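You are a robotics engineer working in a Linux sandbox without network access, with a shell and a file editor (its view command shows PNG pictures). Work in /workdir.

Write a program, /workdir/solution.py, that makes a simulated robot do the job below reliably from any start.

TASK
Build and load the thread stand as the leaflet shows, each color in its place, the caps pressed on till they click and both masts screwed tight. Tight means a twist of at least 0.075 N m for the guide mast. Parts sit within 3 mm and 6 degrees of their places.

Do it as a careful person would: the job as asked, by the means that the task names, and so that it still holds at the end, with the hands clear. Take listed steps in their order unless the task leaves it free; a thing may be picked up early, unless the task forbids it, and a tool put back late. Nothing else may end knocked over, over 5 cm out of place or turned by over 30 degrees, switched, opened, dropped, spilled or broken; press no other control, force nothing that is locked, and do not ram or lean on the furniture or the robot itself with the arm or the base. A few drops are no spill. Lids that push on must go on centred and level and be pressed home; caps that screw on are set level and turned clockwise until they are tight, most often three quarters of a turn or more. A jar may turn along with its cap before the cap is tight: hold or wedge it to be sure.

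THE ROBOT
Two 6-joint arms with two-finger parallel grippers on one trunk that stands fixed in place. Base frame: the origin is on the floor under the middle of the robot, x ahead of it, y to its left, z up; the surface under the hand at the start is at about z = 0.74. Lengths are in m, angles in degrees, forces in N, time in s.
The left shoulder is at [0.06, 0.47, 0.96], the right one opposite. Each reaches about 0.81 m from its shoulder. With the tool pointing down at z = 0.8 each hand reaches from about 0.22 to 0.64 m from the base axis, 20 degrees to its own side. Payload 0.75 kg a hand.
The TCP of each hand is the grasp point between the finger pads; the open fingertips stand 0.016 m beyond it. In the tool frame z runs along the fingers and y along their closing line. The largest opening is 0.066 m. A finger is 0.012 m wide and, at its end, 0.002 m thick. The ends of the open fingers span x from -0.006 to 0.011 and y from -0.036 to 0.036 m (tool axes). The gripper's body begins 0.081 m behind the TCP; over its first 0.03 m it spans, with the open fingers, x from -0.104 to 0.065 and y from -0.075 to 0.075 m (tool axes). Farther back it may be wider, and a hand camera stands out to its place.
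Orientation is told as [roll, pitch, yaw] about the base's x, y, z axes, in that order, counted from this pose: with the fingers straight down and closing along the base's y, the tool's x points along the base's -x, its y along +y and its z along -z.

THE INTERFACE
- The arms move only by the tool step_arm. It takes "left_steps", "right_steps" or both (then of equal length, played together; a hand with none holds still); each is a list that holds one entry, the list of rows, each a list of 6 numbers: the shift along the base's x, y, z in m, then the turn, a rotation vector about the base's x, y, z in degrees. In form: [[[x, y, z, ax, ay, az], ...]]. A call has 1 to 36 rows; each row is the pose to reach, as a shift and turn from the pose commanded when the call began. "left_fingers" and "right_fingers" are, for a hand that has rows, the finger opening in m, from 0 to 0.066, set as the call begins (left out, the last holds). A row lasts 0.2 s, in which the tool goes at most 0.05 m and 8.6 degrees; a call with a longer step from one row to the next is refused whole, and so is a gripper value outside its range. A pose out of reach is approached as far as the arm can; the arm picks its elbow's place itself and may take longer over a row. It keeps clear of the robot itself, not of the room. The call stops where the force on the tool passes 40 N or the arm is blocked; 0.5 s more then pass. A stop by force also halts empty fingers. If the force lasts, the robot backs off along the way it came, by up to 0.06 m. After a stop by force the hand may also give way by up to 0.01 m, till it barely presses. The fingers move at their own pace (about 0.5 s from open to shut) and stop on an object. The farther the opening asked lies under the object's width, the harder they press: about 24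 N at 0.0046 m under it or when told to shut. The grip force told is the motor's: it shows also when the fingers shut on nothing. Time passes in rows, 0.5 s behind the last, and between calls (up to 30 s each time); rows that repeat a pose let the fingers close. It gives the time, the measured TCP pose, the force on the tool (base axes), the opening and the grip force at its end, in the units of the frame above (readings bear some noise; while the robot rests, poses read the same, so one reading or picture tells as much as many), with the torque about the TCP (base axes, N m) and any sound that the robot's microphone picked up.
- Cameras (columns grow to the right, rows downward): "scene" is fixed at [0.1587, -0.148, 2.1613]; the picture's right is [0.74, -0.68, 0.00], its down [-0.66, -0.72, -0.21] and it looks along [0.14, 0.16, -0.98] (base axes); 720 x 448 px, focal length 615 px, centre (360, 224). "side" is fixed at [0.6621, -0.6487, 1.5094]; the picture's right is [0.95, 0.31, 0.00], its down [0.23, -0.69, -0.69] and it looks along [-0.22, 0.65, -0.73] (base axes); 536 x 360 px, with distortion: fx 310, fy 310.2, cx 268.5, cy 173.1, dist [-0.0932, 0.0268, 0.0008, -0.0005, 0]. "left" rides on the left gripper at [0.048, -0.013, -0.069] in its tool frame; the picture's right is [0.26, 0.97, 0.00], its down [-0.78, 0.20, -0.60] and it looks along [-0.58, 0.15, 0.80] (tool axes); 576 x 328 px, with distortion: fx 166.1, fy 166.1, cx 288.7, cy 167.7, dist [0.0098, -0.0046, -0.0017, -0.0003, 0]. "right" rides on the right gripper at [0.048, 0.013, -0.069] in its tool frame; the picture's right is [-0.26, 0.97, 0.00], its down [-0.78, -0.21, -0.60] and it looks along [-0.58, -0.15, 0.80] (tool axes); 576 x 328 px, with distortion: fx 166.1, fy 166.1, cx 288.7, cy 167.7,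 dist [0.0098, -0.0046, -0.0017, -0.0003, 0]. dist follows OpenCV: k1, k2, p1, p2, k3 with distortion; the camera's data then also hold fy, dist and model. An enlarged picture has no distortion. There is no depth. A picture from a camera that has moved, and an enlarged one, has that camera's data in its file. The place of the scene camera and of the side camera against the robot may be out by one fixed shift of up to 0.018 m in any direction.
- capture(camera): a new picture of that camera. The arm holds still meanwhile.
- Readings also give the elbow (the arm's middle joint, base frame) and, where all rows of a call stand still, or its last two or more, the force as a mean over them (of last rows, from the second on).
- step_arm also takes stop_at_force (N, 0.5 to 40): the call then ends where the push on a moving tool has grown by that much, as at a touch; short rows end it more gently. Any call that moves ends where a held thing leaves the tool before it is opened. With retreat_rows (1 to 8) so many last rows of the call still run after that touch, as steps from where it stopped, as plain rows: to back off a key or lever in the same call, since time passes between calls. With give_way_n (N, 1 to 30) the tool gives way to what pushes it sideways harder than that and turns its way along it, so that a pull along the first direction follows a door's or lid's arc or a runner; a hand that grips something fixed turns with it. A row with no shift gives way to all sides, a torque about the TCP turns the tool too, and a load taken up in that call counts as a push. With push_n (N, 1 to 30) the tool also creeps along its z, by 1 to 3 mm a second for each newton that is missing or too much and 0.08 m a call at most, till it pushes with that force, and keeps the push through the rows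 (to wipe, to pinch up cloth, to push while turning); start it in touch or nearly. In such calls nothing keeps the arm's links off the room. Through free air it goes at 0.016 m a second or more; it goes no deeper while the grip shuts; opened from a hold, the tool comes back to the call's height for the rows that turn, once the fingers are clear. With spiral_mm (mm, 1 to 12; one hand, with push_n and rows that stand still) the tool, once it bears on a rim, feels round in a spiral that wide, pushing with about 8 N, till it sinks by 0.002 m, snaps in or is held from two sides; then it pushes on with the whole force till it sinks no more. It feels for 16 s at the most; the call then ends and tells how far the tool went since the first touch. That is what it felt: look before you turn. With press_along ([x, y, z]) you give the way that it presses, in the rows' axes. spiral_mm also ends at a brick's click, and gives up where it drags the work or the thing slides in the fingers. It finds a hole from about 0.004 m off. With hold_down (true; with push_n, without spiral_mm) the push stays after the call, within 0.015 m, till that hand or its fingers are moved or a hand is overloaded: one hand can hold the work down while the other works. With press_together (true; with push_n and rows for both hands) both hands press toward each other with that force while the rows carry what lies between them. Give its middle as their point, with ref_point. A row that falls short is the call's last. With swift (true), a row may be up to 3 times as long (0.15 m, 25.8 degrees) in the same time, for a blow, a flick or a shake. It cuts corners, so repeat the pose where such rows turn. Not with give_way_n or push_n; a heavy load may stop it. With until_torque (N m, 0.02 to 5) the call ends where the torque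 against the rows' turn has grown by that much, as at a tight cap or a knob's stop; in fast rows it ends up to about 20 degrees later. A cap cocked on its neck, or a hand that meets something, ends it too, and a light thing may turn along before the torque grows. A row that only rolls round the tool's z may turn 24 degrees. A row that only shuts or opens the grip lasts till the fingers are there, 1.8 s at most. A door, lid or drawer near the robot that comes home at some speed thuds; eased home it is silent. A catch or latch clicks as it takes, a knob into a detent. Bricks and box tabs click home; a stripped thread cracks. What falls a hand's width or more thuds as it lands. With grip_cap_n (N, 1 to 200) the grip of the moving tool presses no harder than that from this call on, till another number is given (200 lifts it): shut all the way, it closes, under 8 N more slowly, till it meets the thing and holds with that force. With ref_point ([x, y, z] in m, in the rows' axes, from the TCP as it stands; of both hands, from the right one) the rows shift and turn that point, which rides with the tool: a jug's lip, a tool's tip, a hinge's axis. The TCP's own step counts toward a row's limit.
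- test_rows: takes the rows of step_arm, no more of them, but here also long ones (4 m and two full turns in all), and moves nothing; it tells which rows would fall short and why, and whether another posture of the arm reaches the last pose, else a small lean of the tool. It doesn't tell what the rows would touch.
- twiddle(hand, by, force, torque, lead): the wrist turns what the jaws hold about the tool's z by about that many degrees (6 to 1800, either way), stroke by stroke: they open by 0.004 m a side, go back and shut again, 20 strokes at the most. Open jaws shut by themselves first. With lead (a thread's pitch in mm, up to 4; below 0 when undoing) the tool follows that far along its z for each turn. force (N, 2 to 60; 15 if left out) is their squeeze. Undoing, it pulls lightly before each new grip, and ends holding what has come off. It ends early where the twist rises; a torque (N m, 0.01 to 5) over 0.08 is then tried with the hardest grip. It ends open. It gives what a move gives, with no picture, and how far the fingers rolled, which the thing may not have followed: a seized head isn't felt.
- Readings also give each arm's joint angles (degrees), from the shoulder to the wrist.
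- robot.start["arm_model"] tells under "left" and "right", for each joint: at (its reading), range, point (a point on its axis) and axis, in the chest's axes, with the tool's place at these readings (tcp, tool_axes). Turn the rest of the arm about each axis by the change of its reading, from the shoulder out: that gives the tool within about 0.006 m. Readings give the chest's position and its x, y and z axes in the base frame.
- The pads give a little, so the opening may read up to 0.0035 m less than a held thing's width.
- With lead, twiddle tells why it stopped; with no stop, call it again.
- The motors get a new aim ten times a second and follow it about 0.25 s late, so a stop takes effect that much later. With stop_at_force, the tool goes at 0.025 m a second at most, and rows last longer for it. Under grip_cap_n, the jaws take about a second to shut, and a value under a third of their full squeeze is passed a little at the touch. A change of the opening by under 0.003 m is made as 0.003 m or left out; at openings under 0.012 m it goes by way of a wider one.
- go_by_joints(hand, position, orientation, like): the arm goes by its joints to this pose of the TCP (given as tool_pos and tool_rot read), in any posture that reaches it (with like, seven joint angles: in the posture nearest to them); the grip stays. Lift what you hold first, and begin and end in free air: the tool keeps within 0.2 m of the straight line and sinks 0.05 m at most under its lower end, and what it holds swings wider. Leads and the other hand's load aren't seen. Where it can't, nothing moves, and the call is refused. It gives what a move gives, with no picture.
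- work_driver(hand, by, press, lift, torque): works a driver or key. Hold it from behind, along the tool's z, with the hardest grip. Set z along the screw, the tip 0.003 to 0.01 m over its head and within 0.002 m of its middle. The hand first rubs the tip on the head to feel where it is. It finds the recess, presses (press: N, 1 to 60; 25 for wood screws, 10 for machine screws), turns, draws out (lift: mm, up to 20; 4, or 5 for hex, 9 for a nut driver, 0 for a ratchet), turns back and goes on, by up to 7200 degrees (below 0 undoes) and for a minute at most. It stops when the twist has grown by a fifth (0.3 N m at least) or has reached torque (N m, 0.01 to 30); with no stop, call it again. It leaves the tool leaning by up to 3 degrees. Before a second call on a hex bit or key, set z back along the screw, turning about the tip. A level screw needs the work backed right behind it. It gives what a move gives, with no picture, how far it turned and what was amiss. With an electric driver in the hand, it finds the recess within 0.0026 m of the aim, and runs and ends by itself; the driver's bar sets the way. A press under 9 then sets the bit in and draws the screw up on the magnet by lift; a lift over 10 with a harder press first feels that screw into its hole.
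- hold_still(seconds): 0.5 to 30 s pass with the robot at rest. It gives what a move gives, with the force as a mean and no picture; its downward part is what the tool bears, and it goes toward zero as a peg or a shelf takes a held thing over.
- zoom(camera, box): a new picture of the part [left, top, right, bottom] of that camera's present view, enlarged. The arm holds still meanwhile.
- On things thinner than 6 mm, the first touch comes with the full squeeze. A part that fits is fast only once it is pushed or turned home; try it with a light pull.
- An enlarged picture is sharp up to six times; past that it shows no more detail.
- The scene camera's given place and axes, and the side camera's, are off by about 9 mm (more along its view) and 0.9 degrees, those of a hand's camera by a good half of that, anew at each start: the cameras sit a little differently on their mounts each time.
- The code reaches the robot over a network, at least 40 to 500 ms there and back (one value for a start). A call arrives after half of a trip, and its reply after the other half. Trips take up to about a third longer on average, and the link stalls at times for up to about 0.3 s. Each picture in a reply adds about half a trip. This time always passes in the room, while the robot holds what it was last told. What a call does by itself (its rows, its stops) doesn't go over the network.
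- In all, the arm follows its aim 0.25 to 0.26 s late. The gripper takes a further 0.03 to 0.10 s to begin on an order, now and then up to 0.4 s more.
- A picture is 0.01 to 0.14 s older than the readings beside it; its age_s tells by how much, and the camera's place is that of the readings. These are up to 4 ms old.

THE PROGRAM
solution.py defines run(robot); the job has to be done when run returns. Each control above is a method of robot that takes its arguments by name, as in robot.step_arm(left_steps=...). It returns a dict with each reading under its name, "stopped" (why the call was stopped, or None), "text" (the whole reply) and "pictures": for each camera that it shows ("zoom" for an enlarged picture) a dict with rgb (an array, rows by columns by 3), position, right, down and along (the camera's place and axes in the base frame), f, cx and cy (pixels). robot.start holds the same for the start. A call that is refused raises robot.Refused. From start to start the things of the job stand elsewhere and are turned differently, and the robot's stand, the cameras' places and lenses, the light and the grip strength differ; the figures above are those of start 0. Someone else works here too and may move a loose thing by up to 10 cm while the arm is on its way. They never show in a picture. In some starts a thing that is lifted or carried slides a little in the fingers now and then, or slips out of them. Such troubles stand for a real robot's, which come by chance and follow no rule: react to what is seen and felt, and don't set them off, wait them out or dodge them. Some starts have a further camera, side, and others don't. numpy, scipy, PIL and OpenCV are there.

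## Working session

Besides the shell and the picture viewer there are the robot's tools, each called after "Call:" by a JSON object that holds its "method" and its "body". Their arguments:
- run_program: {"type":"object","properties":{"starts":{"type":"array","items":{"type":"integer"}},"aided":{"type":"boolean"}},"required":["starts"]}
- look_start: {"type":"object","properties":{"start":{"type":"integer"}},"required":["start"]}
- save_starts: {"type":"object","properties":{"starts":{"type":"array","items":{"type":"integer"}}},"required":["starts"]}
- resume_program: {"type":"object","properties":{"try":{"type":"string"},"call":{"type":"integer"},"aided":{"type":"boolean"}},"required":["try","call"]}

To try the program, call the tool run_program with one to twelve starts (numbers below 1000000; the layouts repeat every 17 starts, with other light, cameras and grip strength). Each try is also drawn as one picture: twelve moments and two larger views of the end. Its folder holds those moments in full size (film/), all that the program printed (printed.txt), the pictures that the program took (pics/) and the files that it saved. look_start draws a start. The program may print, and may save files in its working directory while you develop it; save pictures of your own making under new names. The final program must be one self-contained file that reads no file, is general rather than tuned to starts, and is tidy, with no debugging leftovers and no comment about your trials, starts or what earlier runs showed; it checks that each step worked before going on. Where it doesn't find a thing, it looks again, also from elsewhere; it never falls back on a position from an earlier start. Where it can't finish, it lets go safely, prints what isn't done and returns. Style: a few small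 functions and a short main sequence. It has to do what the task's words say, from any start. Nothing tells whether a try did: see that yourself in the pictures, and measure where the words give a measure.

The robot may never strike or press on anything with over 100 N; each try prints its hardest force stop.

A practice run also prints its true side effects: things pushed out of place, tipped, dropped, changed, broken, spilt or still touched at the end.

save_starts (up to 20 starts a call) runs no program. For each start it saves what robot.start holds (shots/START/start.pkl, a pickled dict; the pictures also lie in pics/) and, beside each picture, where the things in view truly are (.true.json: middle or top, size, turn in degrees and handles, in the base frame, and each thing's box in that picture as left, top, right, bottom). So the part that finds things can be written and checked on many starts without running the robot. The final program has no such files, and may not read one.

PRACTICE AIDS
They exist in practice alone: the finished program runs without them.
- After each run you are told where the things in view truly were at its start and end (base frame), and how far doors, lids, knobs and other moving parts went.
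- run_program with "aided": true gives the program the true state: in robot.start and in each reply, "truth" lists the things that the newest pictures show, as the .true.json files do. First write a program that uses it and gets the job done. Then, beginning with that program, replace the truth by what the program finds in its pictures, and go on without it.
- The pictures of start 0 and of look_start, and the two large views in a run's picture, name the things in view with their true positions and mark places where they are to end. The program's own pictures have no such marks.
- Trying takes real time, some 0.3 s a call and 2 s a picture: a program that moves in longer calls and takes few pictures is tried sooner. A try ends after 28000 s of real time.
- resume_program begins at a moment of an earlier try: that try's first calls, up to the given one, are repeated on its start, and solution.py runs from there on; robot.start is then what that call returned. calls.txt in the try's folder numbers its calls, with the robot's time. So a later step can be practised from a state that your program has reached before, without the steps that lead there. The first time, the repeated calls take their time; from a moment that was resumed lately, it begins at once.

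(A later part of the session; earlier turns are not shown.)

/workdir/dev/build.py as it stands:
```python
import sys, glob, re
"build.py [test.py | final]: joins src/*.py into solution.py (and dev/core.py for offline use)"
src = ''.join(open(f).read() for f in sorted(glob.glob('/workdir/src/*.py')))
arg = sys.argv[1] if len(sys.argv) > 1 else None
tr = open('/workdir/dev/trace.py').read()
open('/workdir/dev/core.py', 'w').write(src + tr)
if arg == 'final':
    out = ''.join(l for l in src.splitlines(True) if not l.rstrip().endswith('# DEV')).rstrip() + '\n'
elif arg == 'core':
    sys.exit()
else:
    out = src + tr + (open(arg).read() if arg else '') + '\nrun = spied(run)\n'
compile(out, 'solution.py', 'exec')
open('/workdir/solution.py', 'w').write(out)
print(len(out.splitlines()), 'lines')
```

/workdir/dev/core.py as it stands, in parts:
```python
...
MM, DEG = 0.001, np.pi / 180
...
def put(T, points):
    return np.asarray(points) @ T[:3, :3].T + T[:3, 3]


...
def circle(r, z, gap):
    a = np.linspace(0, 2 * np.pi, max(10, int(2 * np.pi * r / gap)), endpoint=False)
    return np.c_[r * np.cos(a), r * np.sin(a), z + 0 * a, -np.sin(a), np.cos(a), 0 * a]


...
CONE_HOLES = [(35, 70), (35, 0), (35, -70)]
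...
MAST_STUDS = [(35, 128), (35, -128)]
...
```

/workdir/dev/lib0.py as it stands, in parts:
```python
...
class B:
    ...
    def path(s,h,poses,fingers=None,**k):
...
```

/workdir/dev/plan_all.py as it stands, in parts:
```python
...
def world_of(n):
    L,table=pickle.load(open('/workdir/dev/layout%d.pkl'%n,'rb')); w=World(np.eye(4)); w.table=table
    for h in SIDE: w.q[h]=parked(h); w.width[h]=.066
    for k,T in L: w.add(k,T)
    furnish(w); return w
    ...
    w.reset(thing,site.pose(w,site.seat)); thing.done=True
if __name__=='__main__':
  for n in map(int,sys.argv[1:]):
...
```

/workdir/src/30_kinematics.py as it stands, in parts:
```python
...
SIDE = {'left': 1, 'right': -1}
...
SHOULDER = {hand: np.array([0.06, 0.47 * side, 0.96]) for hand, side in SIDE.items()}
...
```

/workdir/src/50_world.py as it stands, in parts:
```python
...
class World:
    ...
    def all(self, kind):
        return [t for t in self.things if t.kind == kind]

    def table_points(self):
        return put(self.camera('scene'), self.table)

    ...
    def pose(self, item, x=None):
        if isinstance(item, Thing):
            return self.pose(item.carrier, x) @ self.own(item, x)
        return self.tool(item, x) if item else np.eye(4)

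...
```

```bash
cd /workdir; ls runs shots pics | head -80; ls runs/017*; cat runs/017*/printed.txt | head -120
```

```text
pics:
a
m.png
m2.png
m3.png
m4.png
m5.png
m6.png
m7.png
m8.png
m9.png

runs:
002_start0
003_start0
004_start2
005_start2
006_start2
007_start2
008_start2
009_start2
010_start2
011_start17
011_start18
011_start19
011_start20
011_start21
011_start22
011_start23
011_start24
011_start25
012_start26
012_start27
012_start28
012_start29
012_start30
012_start31
012_start32
012_start33
013_start28
014_start28
015_start28
016_start28
017_start28
018_start28
019_start28

shots:
0
1
10
11
12
13
14
15
16
2
3
4
5
6
7
8
9
calls.txt
film
film.png
log.pkl
pics
printed.txt
see_0001.jpg
see_0002.jpg
see_0003.jpg
see_0004.jpg
see_0005.jpg
see_0006.jpg
see_0007.jpg
see_0008.jpg
see_0009.jpg
see_0010.jpg
see_0011.jpg
see_0012.jpg
see_0013.jpg
see_0014.jpg
see_0015.jpg
see_0016.jpg
see_0017.jpg
see_0018.jpg
see_0019.jpg
see_0020.jpg
see_0021.jpg
see_0022.jpg
see_0023.jpg
see_0024.jpg
see_0025.jpg
see_0026.jpg
see_0027.jpg
see_0028.jpg
see_0029.jpg
see_0030.jpg
see_0031.jpg
see_0032.jpg
see_0033.jpg
see_0034.jpg
see_0035.jpg
see_0036.jpg
see_0037.jpg
see_0038.jpg
solution.py
   see 1 left finger f388 n90 share 0.99 sur 2.2 d[5.1 1.4 -7.2] r[-0.2 -0.2 0.5]
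   see 2 right finger f396 n86 share 1.00 sur 1.4 d[1.8 -1.5 -4.7] r[-0.3 0.2 0.1]
   see 3 left base f308 n231 share 0.80 sur 1.8 d[3.6 1.1 5.7] r[-2.9 2.3 5.6]
   see 4 left base f214 n263 share 0.75 sur 1.0 d[1.2 -1.0 -0.0] r[-0.0 -0.2 -0.1]
   see 5 left base f297 n269 share 0.80 sur 0.8 d[0.1 0.2 0.6] r[-0.1 0.1 0.0]
   see 6 right base f317 n224 share 0.87 sur 1.3 d[1.9 7.7 11.2] r[2.8 -0.6 -1.8]
   see 7 right base f221 n273 share 0.82 sur 0.8 d[-0.6 0.9 -1.2] r[0.1 0.2 0.1]
   see 8 right base f299 n270 share 0.80 sur 0.8 d[-0.1 -0.2 0.5] r[0.2 -0.1 0.1]
== #18 cone pin right tilt 30 cost 1.3 plan 1.9s
   drive #19 r t54 slack [-0.92  0.2   0.49  3.13 -0.59 -3.22] err [-0.75 -0.9   0.89  2.93 -0.34 -3.02] F [-7.9 -3.5 2.0] w 25.9 
   see 9 right cone_pin f420 n88 share 0.78 sur 1.1 d[-2.2 1.5 -1.2] r[0.3 -0.2 -0.0]
   drive #21 r t57 slack [ 0.    1.07  0.51  0.5  -0.25 -0.48] err [ 0.17 -0.03  0.11  0.3  -0.   -0.28] F [1.3 0.6 4.0] w 25.9 
   see 10 right cone_pin f401 n99 share 0.85 sur 0.5 d[0.0 0.4 -0.2] r[0.1 -0.0 0.0]
   drive #23 r t58 slack [ 0.18  0.96  0.17 -0.72 -0.    0.94] err [ 0.01 -0.14 -0.23 -0.92  0.25  1.14] F [-0.1 -1.0 2.5] w 25.9 
   settle r [-0.51  0.27 -1.37] [-0.02 -0.2  -0.2 ]
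#24 grip cone pin 6.5 29.5
   drive #25 r t62 slack [ 0.19 -1.13  0.01  0.01 -0.17  0.18] err [ 0.02 -0.03  0.41  0.21 -0.42 -0.02] F [-0.8 -0.3 -6.4] w 6.7 
   see 11 right cone_pin f358 n87 share 0.73 sur 1.0 d[-0.6 -1.5 0.2] r[-0.9 -0.1 -0.0]
#26 held [-1.28 -0.52  1.83] [ -0.81   0.45 -70.05] 6.7
   drive #27 r t65 slack [ 0.32  1.1  -0.79 -1.25  0.77  1.07] err [ 0.15 -0.   -1.19 -1.05  1.02  0.87] F [-1.6 -1.0 2.9] w 6.7 
   see 12 right cone_pin f282 n67 share 0.79 sur 0.9 d[0.1 0.4 -0.5] r[-0.5 0.2 0.0]
   see 13 right base f282 n137 share 0.78 sur 0.7 d[0.3 0.1 -0.5] r[-0.0 -0.0 -0.0]
   drive #29 r t67 slack [ 0.1   1.04  0.67  0.29 -0.52 -0.17] err [-0.07 -0.06  0.27  0.49 -0.27 -0.37] F [0.7 -1.3 3.0] w 6.7 
   see 14 right cone_pin f282 n64 share 0.65 sur 0.8 d[0.0 0.1 -0.2] r[-0.4 0.2 0.0]
   see 15 right base f282 n139 share 0.82 sur 0.4 d[0.0 -0.0 -0.0] r[0.0 -0.0 -0.0]
   drive #31 r t69 slack [ 0.35  1.13  0.43 -0.53 -0.23  0.38] err [ 0.18  0.03  0.03 -0.33  0.02  0.18] F [2.5 2.8 4.2] w 6.7 
   settle r [ 0.93 -0.42  0.55] [-0.11 -0.06  0.23]
   drive #32 r t70 slack [ 0.22  1.1   0.25 -0.41 -0.03  0.34] err [ 0.05 -0.   -0.15 -0.21  0.22  0.14] F [1.7 2.8 3.6] w 6.7 
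   settle r [-0.09  0.08 -0.64] [-0.12 -0.05  0.06]
   drive #34 r t72 slack [ 0.13  1.46  0.38 -0.12 -0.11  0.31] err [-0.04  0.36 -0.02  0.08  0.14  0.11] F [0.7 1.9 6.8] w 6.7 
entry [ 1.41  1.51 -3.86] [0.7, 1.9, 6.8] 0
   drive #36 r t74 slack [-0.03 -1.78 -0.21 -0.14  0.21  0.16] err [ 0.14 -0.68  0.19 -0.34 -0.04  0.36] F [1.0 0.4 -6.5] w 6.7 
   see 16 right cone_pin f282 n64 share 0.65 sur 1.4 d[-0.3 0.4 -0.3] r[-0.3 0.5 0.0]
   see 17 right base f282 n144 share 0.83 sur 0.9 d[-0.1 -0.2 0.4] r[-0.0 -0.0 -0.0]
   drive #38 r t76 slack [ 0.12  1.14 -0.11 -0.37  0.25  0.75] err [-0.05  0.04 -0.51 -0.17  0.5   0.55] F [5.0 3.8 2.7] w 6.7 
   settle r [-1.27 -0.14 -2.04] [-0.16 -0.01 -0.48]
   drive #39 r t77 slack [ 0.13  1.37  0.45 -0.15 -0.53 -0.23] err [-0.04  0.27  0.05  0.05 -0.28 -0.43] F [2.4 1.5 3.9] w 6.7 
   settle r [-0.31  0.36  2.87] [ 0.03 -0.05  0.37]
   drive #40 r t79 slack [ 0.17  1.34  0.12 -0.22  0.13  0.28] err [ 0.    0.24 -0.28 -0.02  0.38  0.08] F [2.0 1.7 3.8] w 6.7 
   settle r [0.41 0.53 1.45] [-0.06 -0.33 -0.06]
   drive #41 r t80 slack [ 0.18  1.33  0.61 -0.27 -0.35  0.34] err [ 0.01  0.23  0.21 -0.07 -0.1   0.14] F [2.0 0.4 6.8] w 6.7 
   settle r [1.14 1.22 3.75] [-0.05 -0.33 -0.06]
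   drive #42 r t82 slack [ 0.16  1.19 -0.06  0.01  0.34 -0.1 ] err [-0.01  0.09 -0.46  0.21  0.59 -0.3 ] F [2.3 0.7 3.5] w 6.7 
   settle r [ 0.12 -0.1  -0.92] [ 0.05 -0.24  0.1 ]
   drive #44 r t84 slack [ 0.12  1.36  0.61 -0.08 -0.57  0.25] err [-0.05  0.26  0.21  0.12 -0.32  0.05] F [-4.1 -4.2 6.7] w 6.7 
entry [ 1.    0.58 -4.2 ] [-4.1, -4.2, 6.7] 0
   drive #46 r t85 slack [-0.03 -1.91 -0.1  -0.24  0.12  0.03] err [ 0.14 -0.81  0.3  -0.44 -0.13  0.23] F [-1.4 0.3 -6.7] w 6.7 
   see 18 right cone_pin f282 n65 share 0.67 sur 0.8 d[0.0 0.4 -0.4] r[-0.1 0.2 0.0]
   see 19 right base f282 n146 share 0.83 sur 1.1 d[0.4 -0.2 0.5] r[-0.0 -0.0 -0.0]
   drive #48 r t87 slack [ 0.15  1.09 -0.34 -0.27  0.34  0.47] err [-0.02 -0.01 -0.74 -0.07  0.59  0.27] F [5.4 5.0 1.4] w 6.7 
   settle r [-1.84 -1.34 -3.97] [-0.08  0.17 -0.27]
   drive #49 r t89 slack [ 0.14  1.28  0.93 -0.36 -0.92  0.59] err [-0.03  0.18  0.53 -0.16 -0.67  0.39] F [-0.1 0.2 3.4] w 6.7 
   settle r [0.51 0.95 4.31] [-0.05 -0.04 -0.25]
   drive #50 r t90 slack [ 0.11  1.31  0.66 -0.11 -0.58 -0.06] err [-0.06  0.21  0.26  0.09 -0.33 -0.26] F [2.2 3.0 5.1] w 6.7 
   settle r [0.34 1.   3.53] [ 0.04 -0.15  0.16]
   drive #51 r t92 slack [ 0.34  1.06  0.37 -0.84  0.02  0.73] err [ 0.17 -0.04 -0.03 -0.64  0.27  0.53] F [1.2 2.2 4.4] w 6.7 
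   settle r [ 0.62  0.48 -0.22] [-0.3  -0.15  0.14]
   drive #52 r t94 slack [ 0.15  1.11 -0.17  0.27  0.31 -0.22] err [-0.02  0.01 -0.57  0.47  0.56 -0.42] F [3.0 1.9 2.3] w 6.7 
   settle r [-0.06 -1.4  -2.51] [ 0.21 -0.05 -0.01]
   drive #53 r t96 slack [ 0.13  1.08  0.92 -0.33 -0.8   0.39] err [-0.04 -0.02  0.52 -0.13 -0.55  0.19] F [1.2 1.6 5.0] w 6.7 
   settle r [0.25 0.91 2.24] [-0.04  0.06 -0.09]
   drive #54 r t97 slack [ 0.08  1.06  0.44 -0.04 -0.23  0.25] err [-0.09 -0.04  0.04  0.16  0.02  0.05] F [1.5 1.7 4.3] w 6.7 
   settle r [-0.07  0.41 -0.03] [ 0.05 -0.04 -0.26]
   drive #56 r t99 slack [ 0.17  1.41  0.31 -0.37  0.05  0.43] err [ 0.    0.31 -0.09 -0.17  0.3   0.23] F [1.7 0.8 6.9] w 6.7 
entry [ 1.05  1.65 -4.63] [1.7, 0.8, 6.9] 0
   drive #58 r t100 slack [ 0.04 -1.36 -0.85 -0.48  1.08  0.28] err [ 0.21 -0.26 -0.45 -0.68  0.83  0.48] F [1.1 2.4 -5.8] w 6.7 
   see 20 right cone_pin f283 n63 share 0.61 sur 0.7 d[-0.1 -0.1 0.2] r[-0.4 0.3 0.0]
   see 21 right base f283 n144 share 0.85 sur 0.6 d[-0.3 -0.1 0.0] r[0.0 0.0 -0.0]
   drive #60 r t102 slack [ 0.3   1.04  0.31 -0.88 -0.49  0.76] err [ 0.13 -0.06 -0.09 -0.68 -0.24  0.56] F [4.1 4.4 2.4] w 6.7 
   settle r [-1.57 -1.26 -1.86] [-0.26  0.45  0.1 ]
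   drive #61 r t104 slack [ 0.02  1.14  0.29  0.44  0.01 -0.31] err [-0.15  0.04 -0.11  0.64  0.26 -0.51] F [2.6 3.0 3.9] w 6.7 
   settle r [0.43 0.6  0.4 ] [ 0.23 -0.25 -0.15]
   drive #62 r t106 slack [ 0.07  1.14  0.73  0.06 -0.6   0.06] err [-0.1   0.04  0.33  0.26 -0.35 -0.14] F [2.4 2.9 2.1] w 6.7 
   settle r [0.39 0.7  2.08] [ 0.12 -0.05 -0.14]
   drive #63 r t107 slack [ 0.15  1.14  0.31 -0.13 -0.15  0.11] err [-0.02  0.04 -0.09  0.07  0.1  -0.09] F [3.0 3.3 3.4] w 6.7 
   settle r [-0.02  0.01  0.07] [ 0.02 -0.05  0.02]
   drive #65 r t109 slack [ 0.19  1.54  0.23 -0.41 -0.13  0.51] err [ 0.02  0.44 -0.17 -0.21  0.12  0.31] F [1.7 1.4 5.9] w 6.7 
entry [ 0.54  0.86 -4.13] [1.7, 1.4, 5.9] 0
   drive #67 r t111 slack [ 0.1  -1.41 -0.33 -0.8   0.53  0.58] err [ 0.27 -0.31  0.07 -1.    0.28  0.78] F [2.9 4.1 -6.1] w 6.7 
   see 22 right cone_pin f282 n64 share 0.64 sur 0.5 d[-0.0 -0.1 -0.3] r[-0.2 0.0 -0.0]
   see 23 right base f282 n140 share 0.83 sur 0.8 d[0.3 -0.0 0.3] r[0.0 -0.0 -0.0]
   drive #69 r t113 slack [ 0.17  2.12  0.62 -0.41 -0.64  0.42] err [-0.    1.02  0.22 -0.21 -0.39  0.22] F [1.3 -0.8 9.4] w 6.7 
end [2.14 2.79 9.11] [1.3, -0.8, 9.4] 0
   drive #70 r t114 slack [ 0.01  1.13  0.29  0.64 -0.04 -0.5 ] err [-0.16  0.03 -0.11  0.84  0.21 -0.7 ] F [5.3 4.9 4.6] w 6.7 
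   drive #72 r t117 slack [ 0.21 -1.15 -0.12 -0.63 -0.01  0.59] err [ 0.04 -0.05  0.28 -0.83 -0.26  0.79] F [-1.1 -0.5 -5.9] w 25.6 
   see 24 right cone_pin f443 n106 share 0.63 sur 2.8 d[2.0 -1.1 -2.5] r[0.1 -0.4 0.0]
   see 25 right base f172 n101 share 0.79 sur 1.0 d[0.2 0.6 0.4] r[0.1 -0.0 -0.0]
now cone pin [36.34  0.7  12.87] [-0.95 -0.38]
== #74 cone pin right tilt 10 cost 0.6 plan 2.0s
   drive #75 r t123 slack [ 0.08  2.05  0.35  0.24 -0.16 -0.27] err [ 0.25  0.95 -0.05  0.04  0.09 -0.07] F [2.1 0.5 4.8] w 25.6 
   see 26 right cone_pin f643 n117 share 0.85 sur 0.7 d[-0.9 0.5 -0.5] r[0.1 -0.3 -0.0]
   drive #77 r t125 slack [ 0.13  1.04  0.54  0.16 -0.32  0.13] err [-0.04 -0.06  0.14 -0.04 -0.07  0.33] F [1.7 0.3 4.7] w 25.6 
   see 27 right cone_pin f567 n135 share 0.84 sur 0.6 d[-0.0 0.2 -0.2] r[-0.1 0.1 0.0]
   drive #79 r t127 slack [ 0.22  0.89  0.75  0.17 -0.65 -0.05] err [ 0.05 -0.21  0.35 -0.03 -0.4   0.15] F [1.5 0.7 4.5] w 25.6 
   settle r [ 0.56  0.05 -0.18] [-0.08  0.25 -0.08]
#80 grip cone pin 6.7 29.5
   drive #81 r t130 slack [ 0.11 -0.99 -0.31  0.28 -0.2  -0.32] err [-0.06  0.11  0.09  0.48 -0.45 -0.52] F [-0.7 -0.6 -6.6] w 6.7 
   see 28 right cone_pin f486 n109 share 0.81 sur 0.7 d[-0.5 0.5 -0.5] r[0.1 0.5 0.0]
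#82 held [-0.85 -0.15 -0.15] [ -0.12   0.29 -40.17] 6.7
   drive #83 r t134 slack [ 0.26  0.84  0.18 -0.49  0.01  0.58] err [ 0.09 -0.26 -0.22 -0.29  0.26  0.38] F [3.2 1.5 4.1] w 6.7 
   see 29 right cone_pin f350 n79 share 0.75 sur 0.1 d[0.0 0.0 -0.0] r[0.0 -0.0 0.0]
   see 30 right base f350 n140 share 0.76 sur 1.3 d[-0.2 -0.4 -1.0] r[0.0 0.0 0.1]
   drive #85 r t136 slack [ 0.22  1.04  0.33 -0.32 -0.08  0.11] err [ 0.05 -0.06 -0.07 -0.12  0.17 -0.09] F [3.0 2.0 3.1] w 6.7 
   see 31 right cone_pin f354 n82 share 0.59 sur 0.3 d[-0.1 -0.1 0.1] r[-0.0 -0.0 -0.0]
   see 32 right base f354 n111 share 0.81 sur 1.1 d[-0.1 0.5 0.2] r[0.1 0.1 0.0]
   drive #87 r t138 slack [ 0.08  1.17 -0.07  0.17  0.26 -0.21] err [-0.09  0.07 -0.47 -0.03  0.51 -0.01] F [-2.0 -2.0 2.6] w 6.7 
   settle r [-0.79  0.79 -1.65] [-0.05 -0.12 -0.07]
   drive #88 r t139 slack [ 0.18  1.    0.58  0.17 -0.61 -0.24] err [ 0.01 -0.1   0.18 -0.03 -0.36 -0.04] F [1.1 0.1 1.9] w 6.7 
   settle r [-0.85 -0.62 -0.27] [-0.03  0.28  0.05]
   drive #89 r t141 slack [ 0.28  0.91 -0.1   0.    0.15  0.06] err [ 0.11 -0.19 -0.5  -0.2   0.4   0.26] F [-11.4 -10.9 -0.7] w 6.7 
   settle r [-1.12 -1.4  -4.59] [-0.17  0.29 -0.07]
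   drive #90 r t143 slack [ 0.14  0.97  0.91  0.32 -0.51 -0.43] err [-0.03 -0.13  0.51  0.12 -0.26 -0.23] F [5.3 4.9 2.5] w 6.7 
   settle r [1.14 0.79 1.34] [ 0.1  -0.12  0.15]
   drive #91 r t144 slack [0.22 1.01 0.11 0.08 0.03 0.15] err [ 0.05 -0.09 -0.29 -0.12  0.28  0.35] F [4.9 3.8 2.5] w 6.7 
   settle r [-0.47 -0.5  -2.44] [-0.1   0.1  -0.26]
   drive #92 r t146 slack [ 0.08  1.24  0.75  0.36 -0.61 -0.61] err [-0.09  0.14  0.35  0.16 -0.36 -0.41] F [3.6 3.4 3.3] w 6.7 
   settle r [0.36 0.8  3.13] [ 0.13 -0.12  0.25]
   drive #93 r t147 slack [ 0.16  1.17  0.3  -0.07 -0.2  -0.05] err [-0.01  0.07 -0.1  -0.27  0.05  0.15] F [5.0 4.3 3.2] w 6.7 
   settle r [-1.03  0.95  0.11] [-0.26 -0.01 -0.07]
   drive #94 r t149 slack [ 0.25  1.15  0.81  0.49 -0.6  -0.3 ] err [ 0.08  0.05  0.41  0.29 -0.35 -0.1 ] F [3.3 3.0 2.9] w 6.7 
```

View /workdir/start0/pics/000_scene.png

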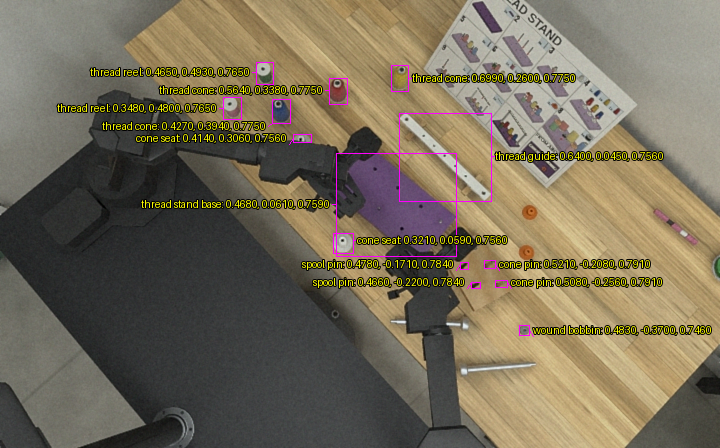

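View /workdir/start0/pics/000_side.png

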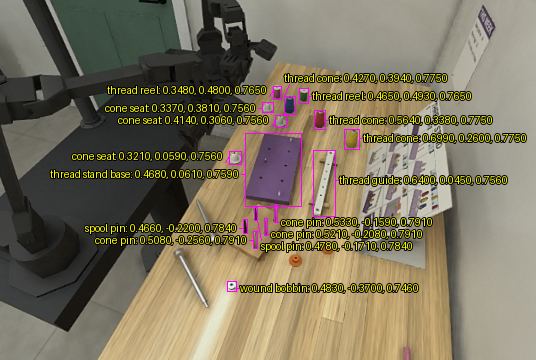

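```bash
cd /workdir; cat dev/mont.py dev/bundle.py; cat runs/017*/printed.txt | tail -30; python3 dev/mont.py 2>&1 | head -3; ls shots/0 shots/0/pics
```

```text
import sys
from PIL import Image
# mont.py out cols scale files...
out,cols,scale=sys.argv[1],int(sys.argv[2]),float(sys.argv[3])
ims=[Image.open(f).convert('RGB') for f in sys.argv[4:]]
ims=[i.resize((int(i.width*scale),int(i.height*scale)),Image.LANCZOS) for i in ims]
w=max(i.width for i in ims);h=max(i.height for i in ims)
rows=(len(ims)+cols-1)//cols
M=Image.new('RGB',(w*cols,h*rows))
for k,i in enumerate(ims): M.paste(i,((k%cols)*w,(k//cols)*h))
M.save(out)
from replay import *
from scipy.spatial import cKDTree
def signed(view,shape,C,hiders,pts,nrm):
    _,uv,n=view.outline(shape,C,hiders,1.5)
    d,j=cKDTree(np.c_[uv,6*np.c_[n[:,0]**2-n[:,1]**2,2*n[:,0]*n[:,1]]]).query(np.c_[pts,6*np.c_[nrm[:,0]**2-nrm[:,1]**2,2*nrm[:,0]*nrm[:,1]]])
    s=np.sign((n[j]*nrm).sum(1))
    return ((uv[j]-pts)*n[j]).sum(1)*s
def bundle(make,p0,sp,groups,reaches=(6,4,3,3,2,2,2),verbose=True):
    "groups: dicts x (6), S (6x6), views [(view, C0, D, extra, hiders)]: pose = C0 @ twist(x) @ D"
    p=np.array(p0,float); p0=p.copy(); sp=np.array(sp,float); free=np.nonzero(sp)[0]; k=len(free)
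    for reach in reaches:
        A=np.diag(sp[free]**-2.); b=-A@(p-p0)[free]; keep=[]; shares=[]; res=[]
        for g in groups:
            H=np.zeros((k+6,k+6)); h=np.zeros(k+6); Si=np.linalg.inv(g['S']); H[k:,k:]=Si; h[k:]=-Si@g['x']
            for view,C0,extra,hiders in g['views']:
                C=C0@twist(g['x']); sh=make(p,extra)
                pts,uv,n=view.outline(sh,C,hiders)
                if len(pts)<12: continue
                e,wt=view.match(uv,n,reach,1.0); off=((e-uv)*n).sum(1)
                Jx=(pixel_slopes(view,C,pts)*n[:,:,None]).sum(1); Jp=np.zeros((len(uv),k)); s0=signed(view,sh,C,hiders,uv,n)
                for a,i in enumerate(free):
                    pp=p.copy(); pp[i]+=.02; Jp[:,a]=(signed(view,make(pp,extra),C,hiders,uv,n)-s0)/.02
                bad=abs(Jp).max(1)>3*view.f/norm(C[:3,3])*MM*3
                J=np.c_[Jp,Jx]; w=wt/(1+(off/(.35*reach))**2)*~bad
                H+=J.T@(J*w[:,None]); h+=J.T@(w*off); shares.append(np.mean(wt*(abs(off)<1))); res+=list(abs(off[wt>.5]))
            Hx=np.linalg.inv(H[k:,k:]); A+=H[:k,:k]-H[:k,k:]@Hx@H[k:,:k]; b+=h[:k]-H[:k,k:]@Hx@h[k:]; keep.append((Hx,H[k:,:k],h[k:]))
        dp=np.linalg.solve(A,b); p[free]+=dp
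        for g,(Hx,B,hx) in zip(groups,keep): g['x']=untwist(twist(g['x'])@twist(Hx@(hx-B@dp)))
        if verbose: print('reach',reach,'share %.2f med %.2f'%(np.mean(shares),np.median(res)),p)
    sd=np.zeros(len(p)); sd[free]=np.sqrt(np.diag(np.linalg.inv(A))); print('sd',sd)
    return p
def draw(view,shape,C,hiders=(),k=1.0,gamma=1):
    im=cv2.resize((255*(view.rgb/255.)**gamma).astype(np.uint8),None,fx=k,fy=k,interpolation=cv2.INTER_CUBIC)
    for p in view.outline(shape,C,hiders,7)[1]: cv2.circle(im,tuple(int(c) for c in ((p+.5)*k-.5)*16),12,(0,255,0),-1,cv2.LINE_AA,4)
    return im
def sheet(ims,cols,name='/workdir/pics/m.png'):
    ims=list(ims)+[ims[0]*0]*(-len(ims)%cols)
    cv2.imwrite(name,np.vstack([np.hstack(ims[i:i+cols]) for i in range(0,len(ims),cols)])[...,::-1])
   drive #103 r t159 slack [ 0.24  0.96  0.63  0.16 -0.62 -0.19] err [ 0.07 -0.14  0.23 -0.04 -0.37  0.01] F [2.5 2.6 4.3] w 6.7 
   settle r [-0.36 -1.   -0.38] [-0.03  0.28  0.07]
   drive #104 r t161 slack [ 0.11  0.96  0.29  0.27 -0.08 -0.25] err [-0.06 -0.14 -0.11  0.07  0.17 -0.05] F [4.4 2.3 3.4] w 6.7 
   settle r [-0.43 -0.03 -2.01] [ 0.05  0.09 -0.04]
   drive #105 r t162 slack [ 0.14  0.87  0.15  0.37  0.04 -0.26] err [-0.03 -0.23 -0.25  0.17  0.29 -0.06] F [5.5 4.5 2.1] w 6.7 
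   settle r [-0.35 -0.95 -3.58] [ 0.15  0.19 -0.04]
   drive #106 r t164 slack [ 0.21  1.03  0.12  0.02 -0.19 -0.05] err [ 0.04 -0.07 -0.28 -0.18  0.06  0.15] F [7.1 4.5 2.8] w 6.7 
   settle r [-1.49 -0.8  -2.29] [-0.16  0.29 -0.04]
   drive #107 r t166 slack [ 0.16  1.07  1.1   0.38 -0.8  -0.27] err [-0.01 -0.03  0.7   0.18 -0.55 -0.07] F [5.8 4.0 2.9] w 6.7 
   settle r [1.54 0.38 3.36] [ 0.16 -0.11 -0.02]
   drive #109 r t167 slack [ 0.17  1.7   0.07  0.1  -0.08 -0.04] err [ 0.    0.6  -0.33 -0.1   0.17  0.16] F [-1.0 -2.1 3.6] w 6.7 
entry [ 1.9   1.07 -3.61] [-1.0, -2.1, 3.6] 0
   drive #111 r t169 slack [-0.1  -0.91 -0.73  0.13  0.7  -0.06] err [ 0.07  0.19 -0.33 -0.07  0.45  0.14] F [-0.5 -0.9 -5.2] w 6.7 
   see 35 right cone_pin f347 n80 share 0.57 sur 0.6 d[-0.2 -0.3 0.2] r[-0.1 -0.0 -0.0]
   see 36 right base f347 n120 share 0.78 sur 0.8 d[-0.0 -0.2 0.2] r[0.1 -0.0 0.1]
   drive #113 r t171 slack [ 0.14  1.26  0.54 -0.04 -0.32 -0.21] err [-0.03  0.16  0.14 -0.24 -0.07 -0.01] F [3.5 2.7 3.5] w 6.7 
   settle r [-0.21  1.81  2.37] [-0.23 -0.22  0.07]
   drive #114 r t172 slack [ 0.21  1.29  0.09  0.04 -0.01 -0.16] err [ 0.04  0.19 -0.31 -0.16  0.24  0.04] F [3.1 2.3 4.3] w 6.7 
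   settle r [-0.25  0.2   0.31] [-0.14 -0.12  0.06]
   drive #116 r t174 slack [ 0.23  0.98  0.91  0.05 -0.67  0.32] err [ 0.06 -0.12  0.51 -0.15 -0.42  0.52] F [0.3 -1.0 3.3] w 6.7 
entry [ 0.44  0.25 -6.59] [0.3, -1.0, 3.3] 0
   drive #118 r t176 slack [ 0.24  1.16  0.74 -0.14 -0.56  0.74] err [ 0.07  0.06  0.34 -0.19 -0.31  0.54] F [3.1 2.4 9.2] w 6.7 
end [ 0.67  0.64 -0.59] [3.1, 2.4, 9.2] 0
   drive #119 r t177 slack [ 0.18  1.1   0.41 -0.14 -0.27  0.22] err [ 0.01  0.    0.01 -0.   -0.02  0.02] F [-4.3 -2.7 5.8] w 6.7 
   drive #121 r t180 slack [ 0.17 -1.07  0.05 -0.33  0.17  0.32] err [ 0.    0.03  0.45 -0.19 -0.08  0.12] F [12.1 9.3 -2.0] w 25.6 
   see 37 right cone_pin f719 n154 share 0.76 sur 2.6 d[0.1 0.6 3.3] r[-0.1 -0.0 -0.0]
   see 38 right base f261 n156 share 0.86 sur 1.0 d[-0.1 -0.2 -0.7] r[-0.0 0.0 0.0]
now cone pin [ 34.54 -70.15   6.48] [0.32 0.28]
   drive #124 r t186 slack [ 1.25  0.73  1.05 -0.43 -0.54  1.1 ] err [ 1.08  1.83  0.65 -0.23 -0.79  0.9 ] F [0.5 7.5 3.3] w 25.6 
real time 167 s, cpu 20 s, calls 124
Traceback (most recent call last):
  File "/workdir/dev/mont.py", line 4, in <module>
    out,cols,scale=sys.argv[1],int(sys.argv[2]),float(sys.argv[3])
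shots/0:
pics
start.pkl

shots/0/pics:
000_left.json
000_left.png
000_left.true.json
000_right.json
000_right.png
000_right.true.json
000_scene.json
000_scene.png
000_scene.true.json
000_side.json
000_side.png
000_side.true.json
```

```bash
cd /workdir; python3 dev/build.py core; cat > dev/maps.py <<'EOF'
import sys; sys.path.insert(0,'/workdir/dev')
from plan_all import *
COL={'base':(120,60,130),'cone':(200,0,0),'reel':(0,160,0),'seat':(120,120,120),'cap':(255,128,0),'mast':(60,60,60),'bobbin':(0,0,255),'guide':(0,180,180),'block':(150,110,60),'leaflet':(220,220,220),'rests':(100,80,0)}
def draw(w,S=380):
    im=np.full((int(.85*S),int(1.3*S),3),255,np.uint8)
    px=lambda p:np.int32(np.c_[(.65-p[:,1])*S,(.87-p[:,0])*S])
    for p in px(w.table_points()): cv2.circle(im,tuple(p.tolist()),1,(230,200,150),-1)
    for h in SIDE:
        c=tuple(px(SHOULDER[h][None])[0].tolist())
        for r in (.6,.7,.8): cv2.circle(im,c,int(r*S),(200,200,200),1)
    for t in w.things:
        if t.kind in COL: cv2.fillConvexPoly(im,cv2.convexHull(px(put(w.pose(t),t.shape.points))),COL[t.kind])
    b=w.pose(w.all('base')[0])
    for p in px(put(b,np.array([[*xy,0] for xy in CONE_HOLES+MAST_STUDS])*MM)): cv2.circle(im,tuple(p.tolist()),2,(255,255,255),-1)
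    return im
if __name__=='__main__':
    ims=[]
    for n in range(17):
        im=draw(world_of(n),300); cv2.putText(im,str(n),(4,16),0,.55,(0,0,0),1); ims.append(im)
    ims+= [0*ims[0]+255]*3
    cv2.imwrite('/workdir/pics/m.png',np.vstack([np.hstack(ims[i:i+4]) for i in range(0,20,4)])[...,::-1])
EOF
python3 dev/maps.py
```

```text
(no output)
```

View /workdir/pics/m.png

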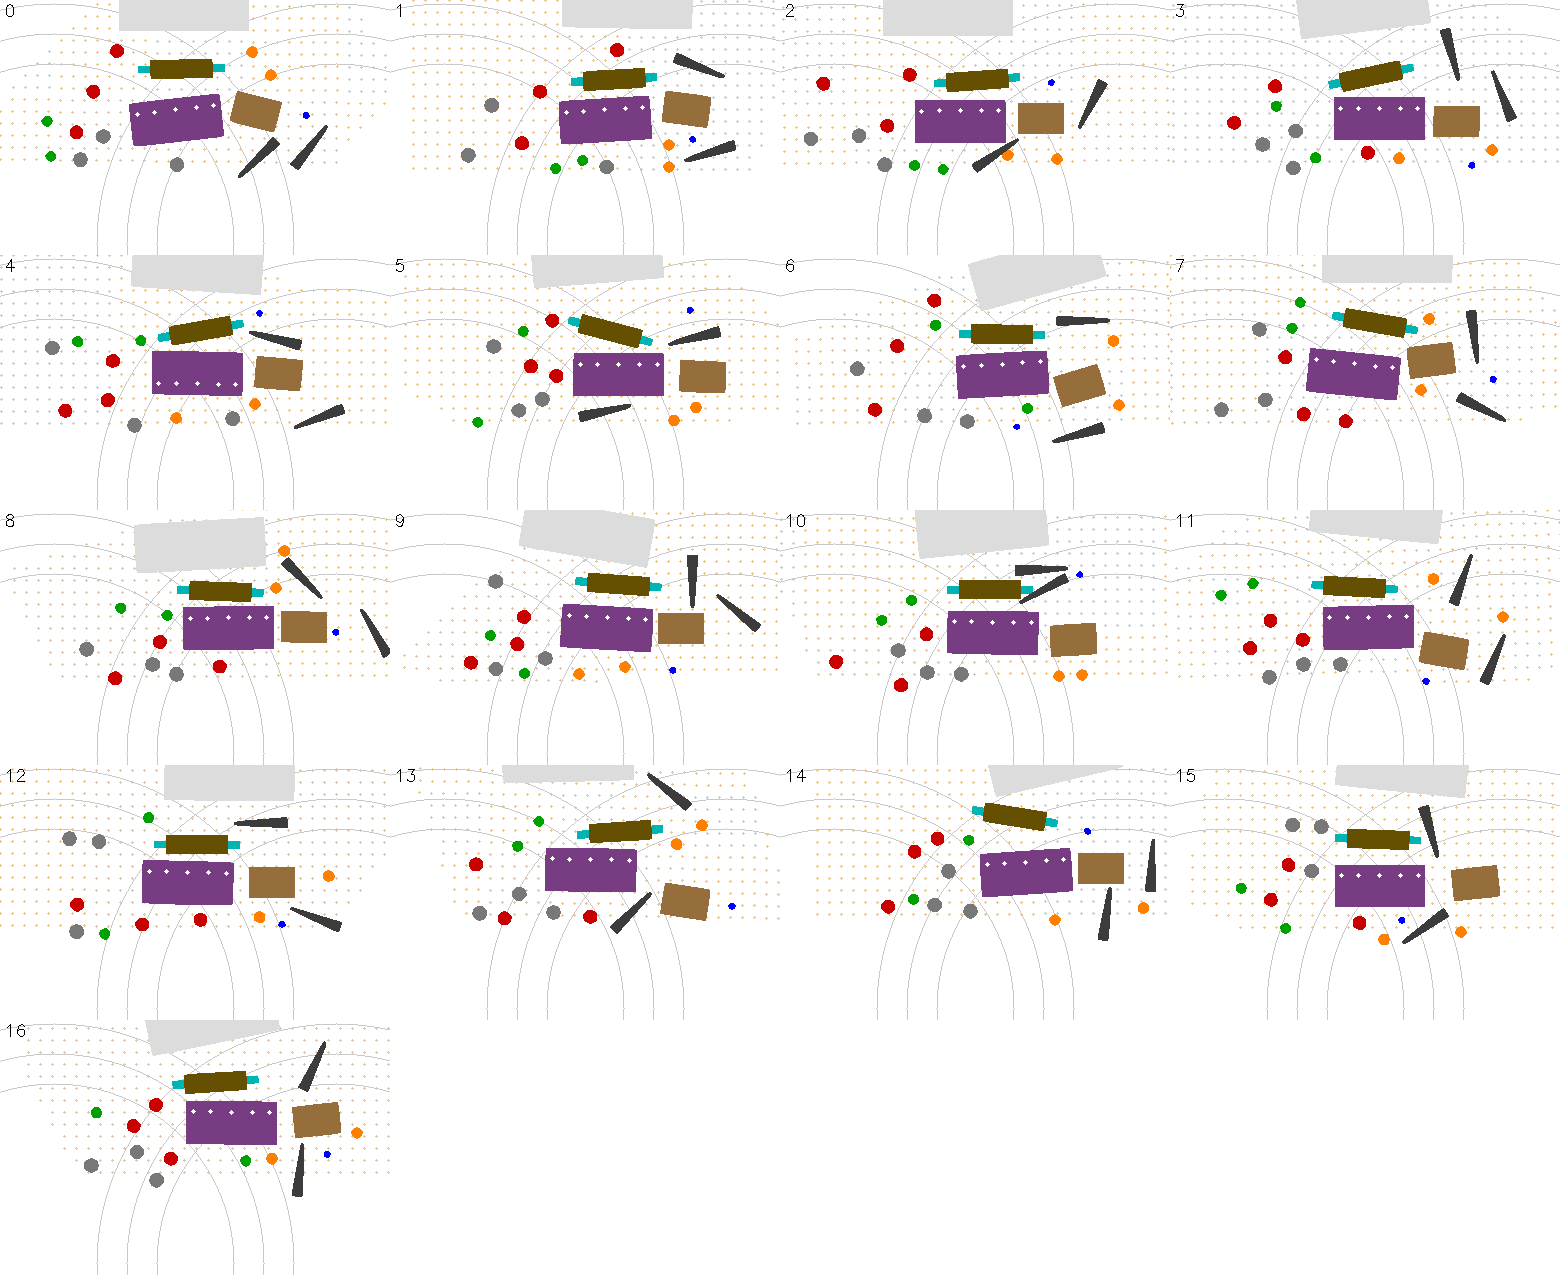

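```bash
cd /workdir; python3 dev/mont.py pics/m2.png 3 0.8 runs/017_start28/see_00{03,09,11,13,17,24}.jpg
```

```text
(no output)
```

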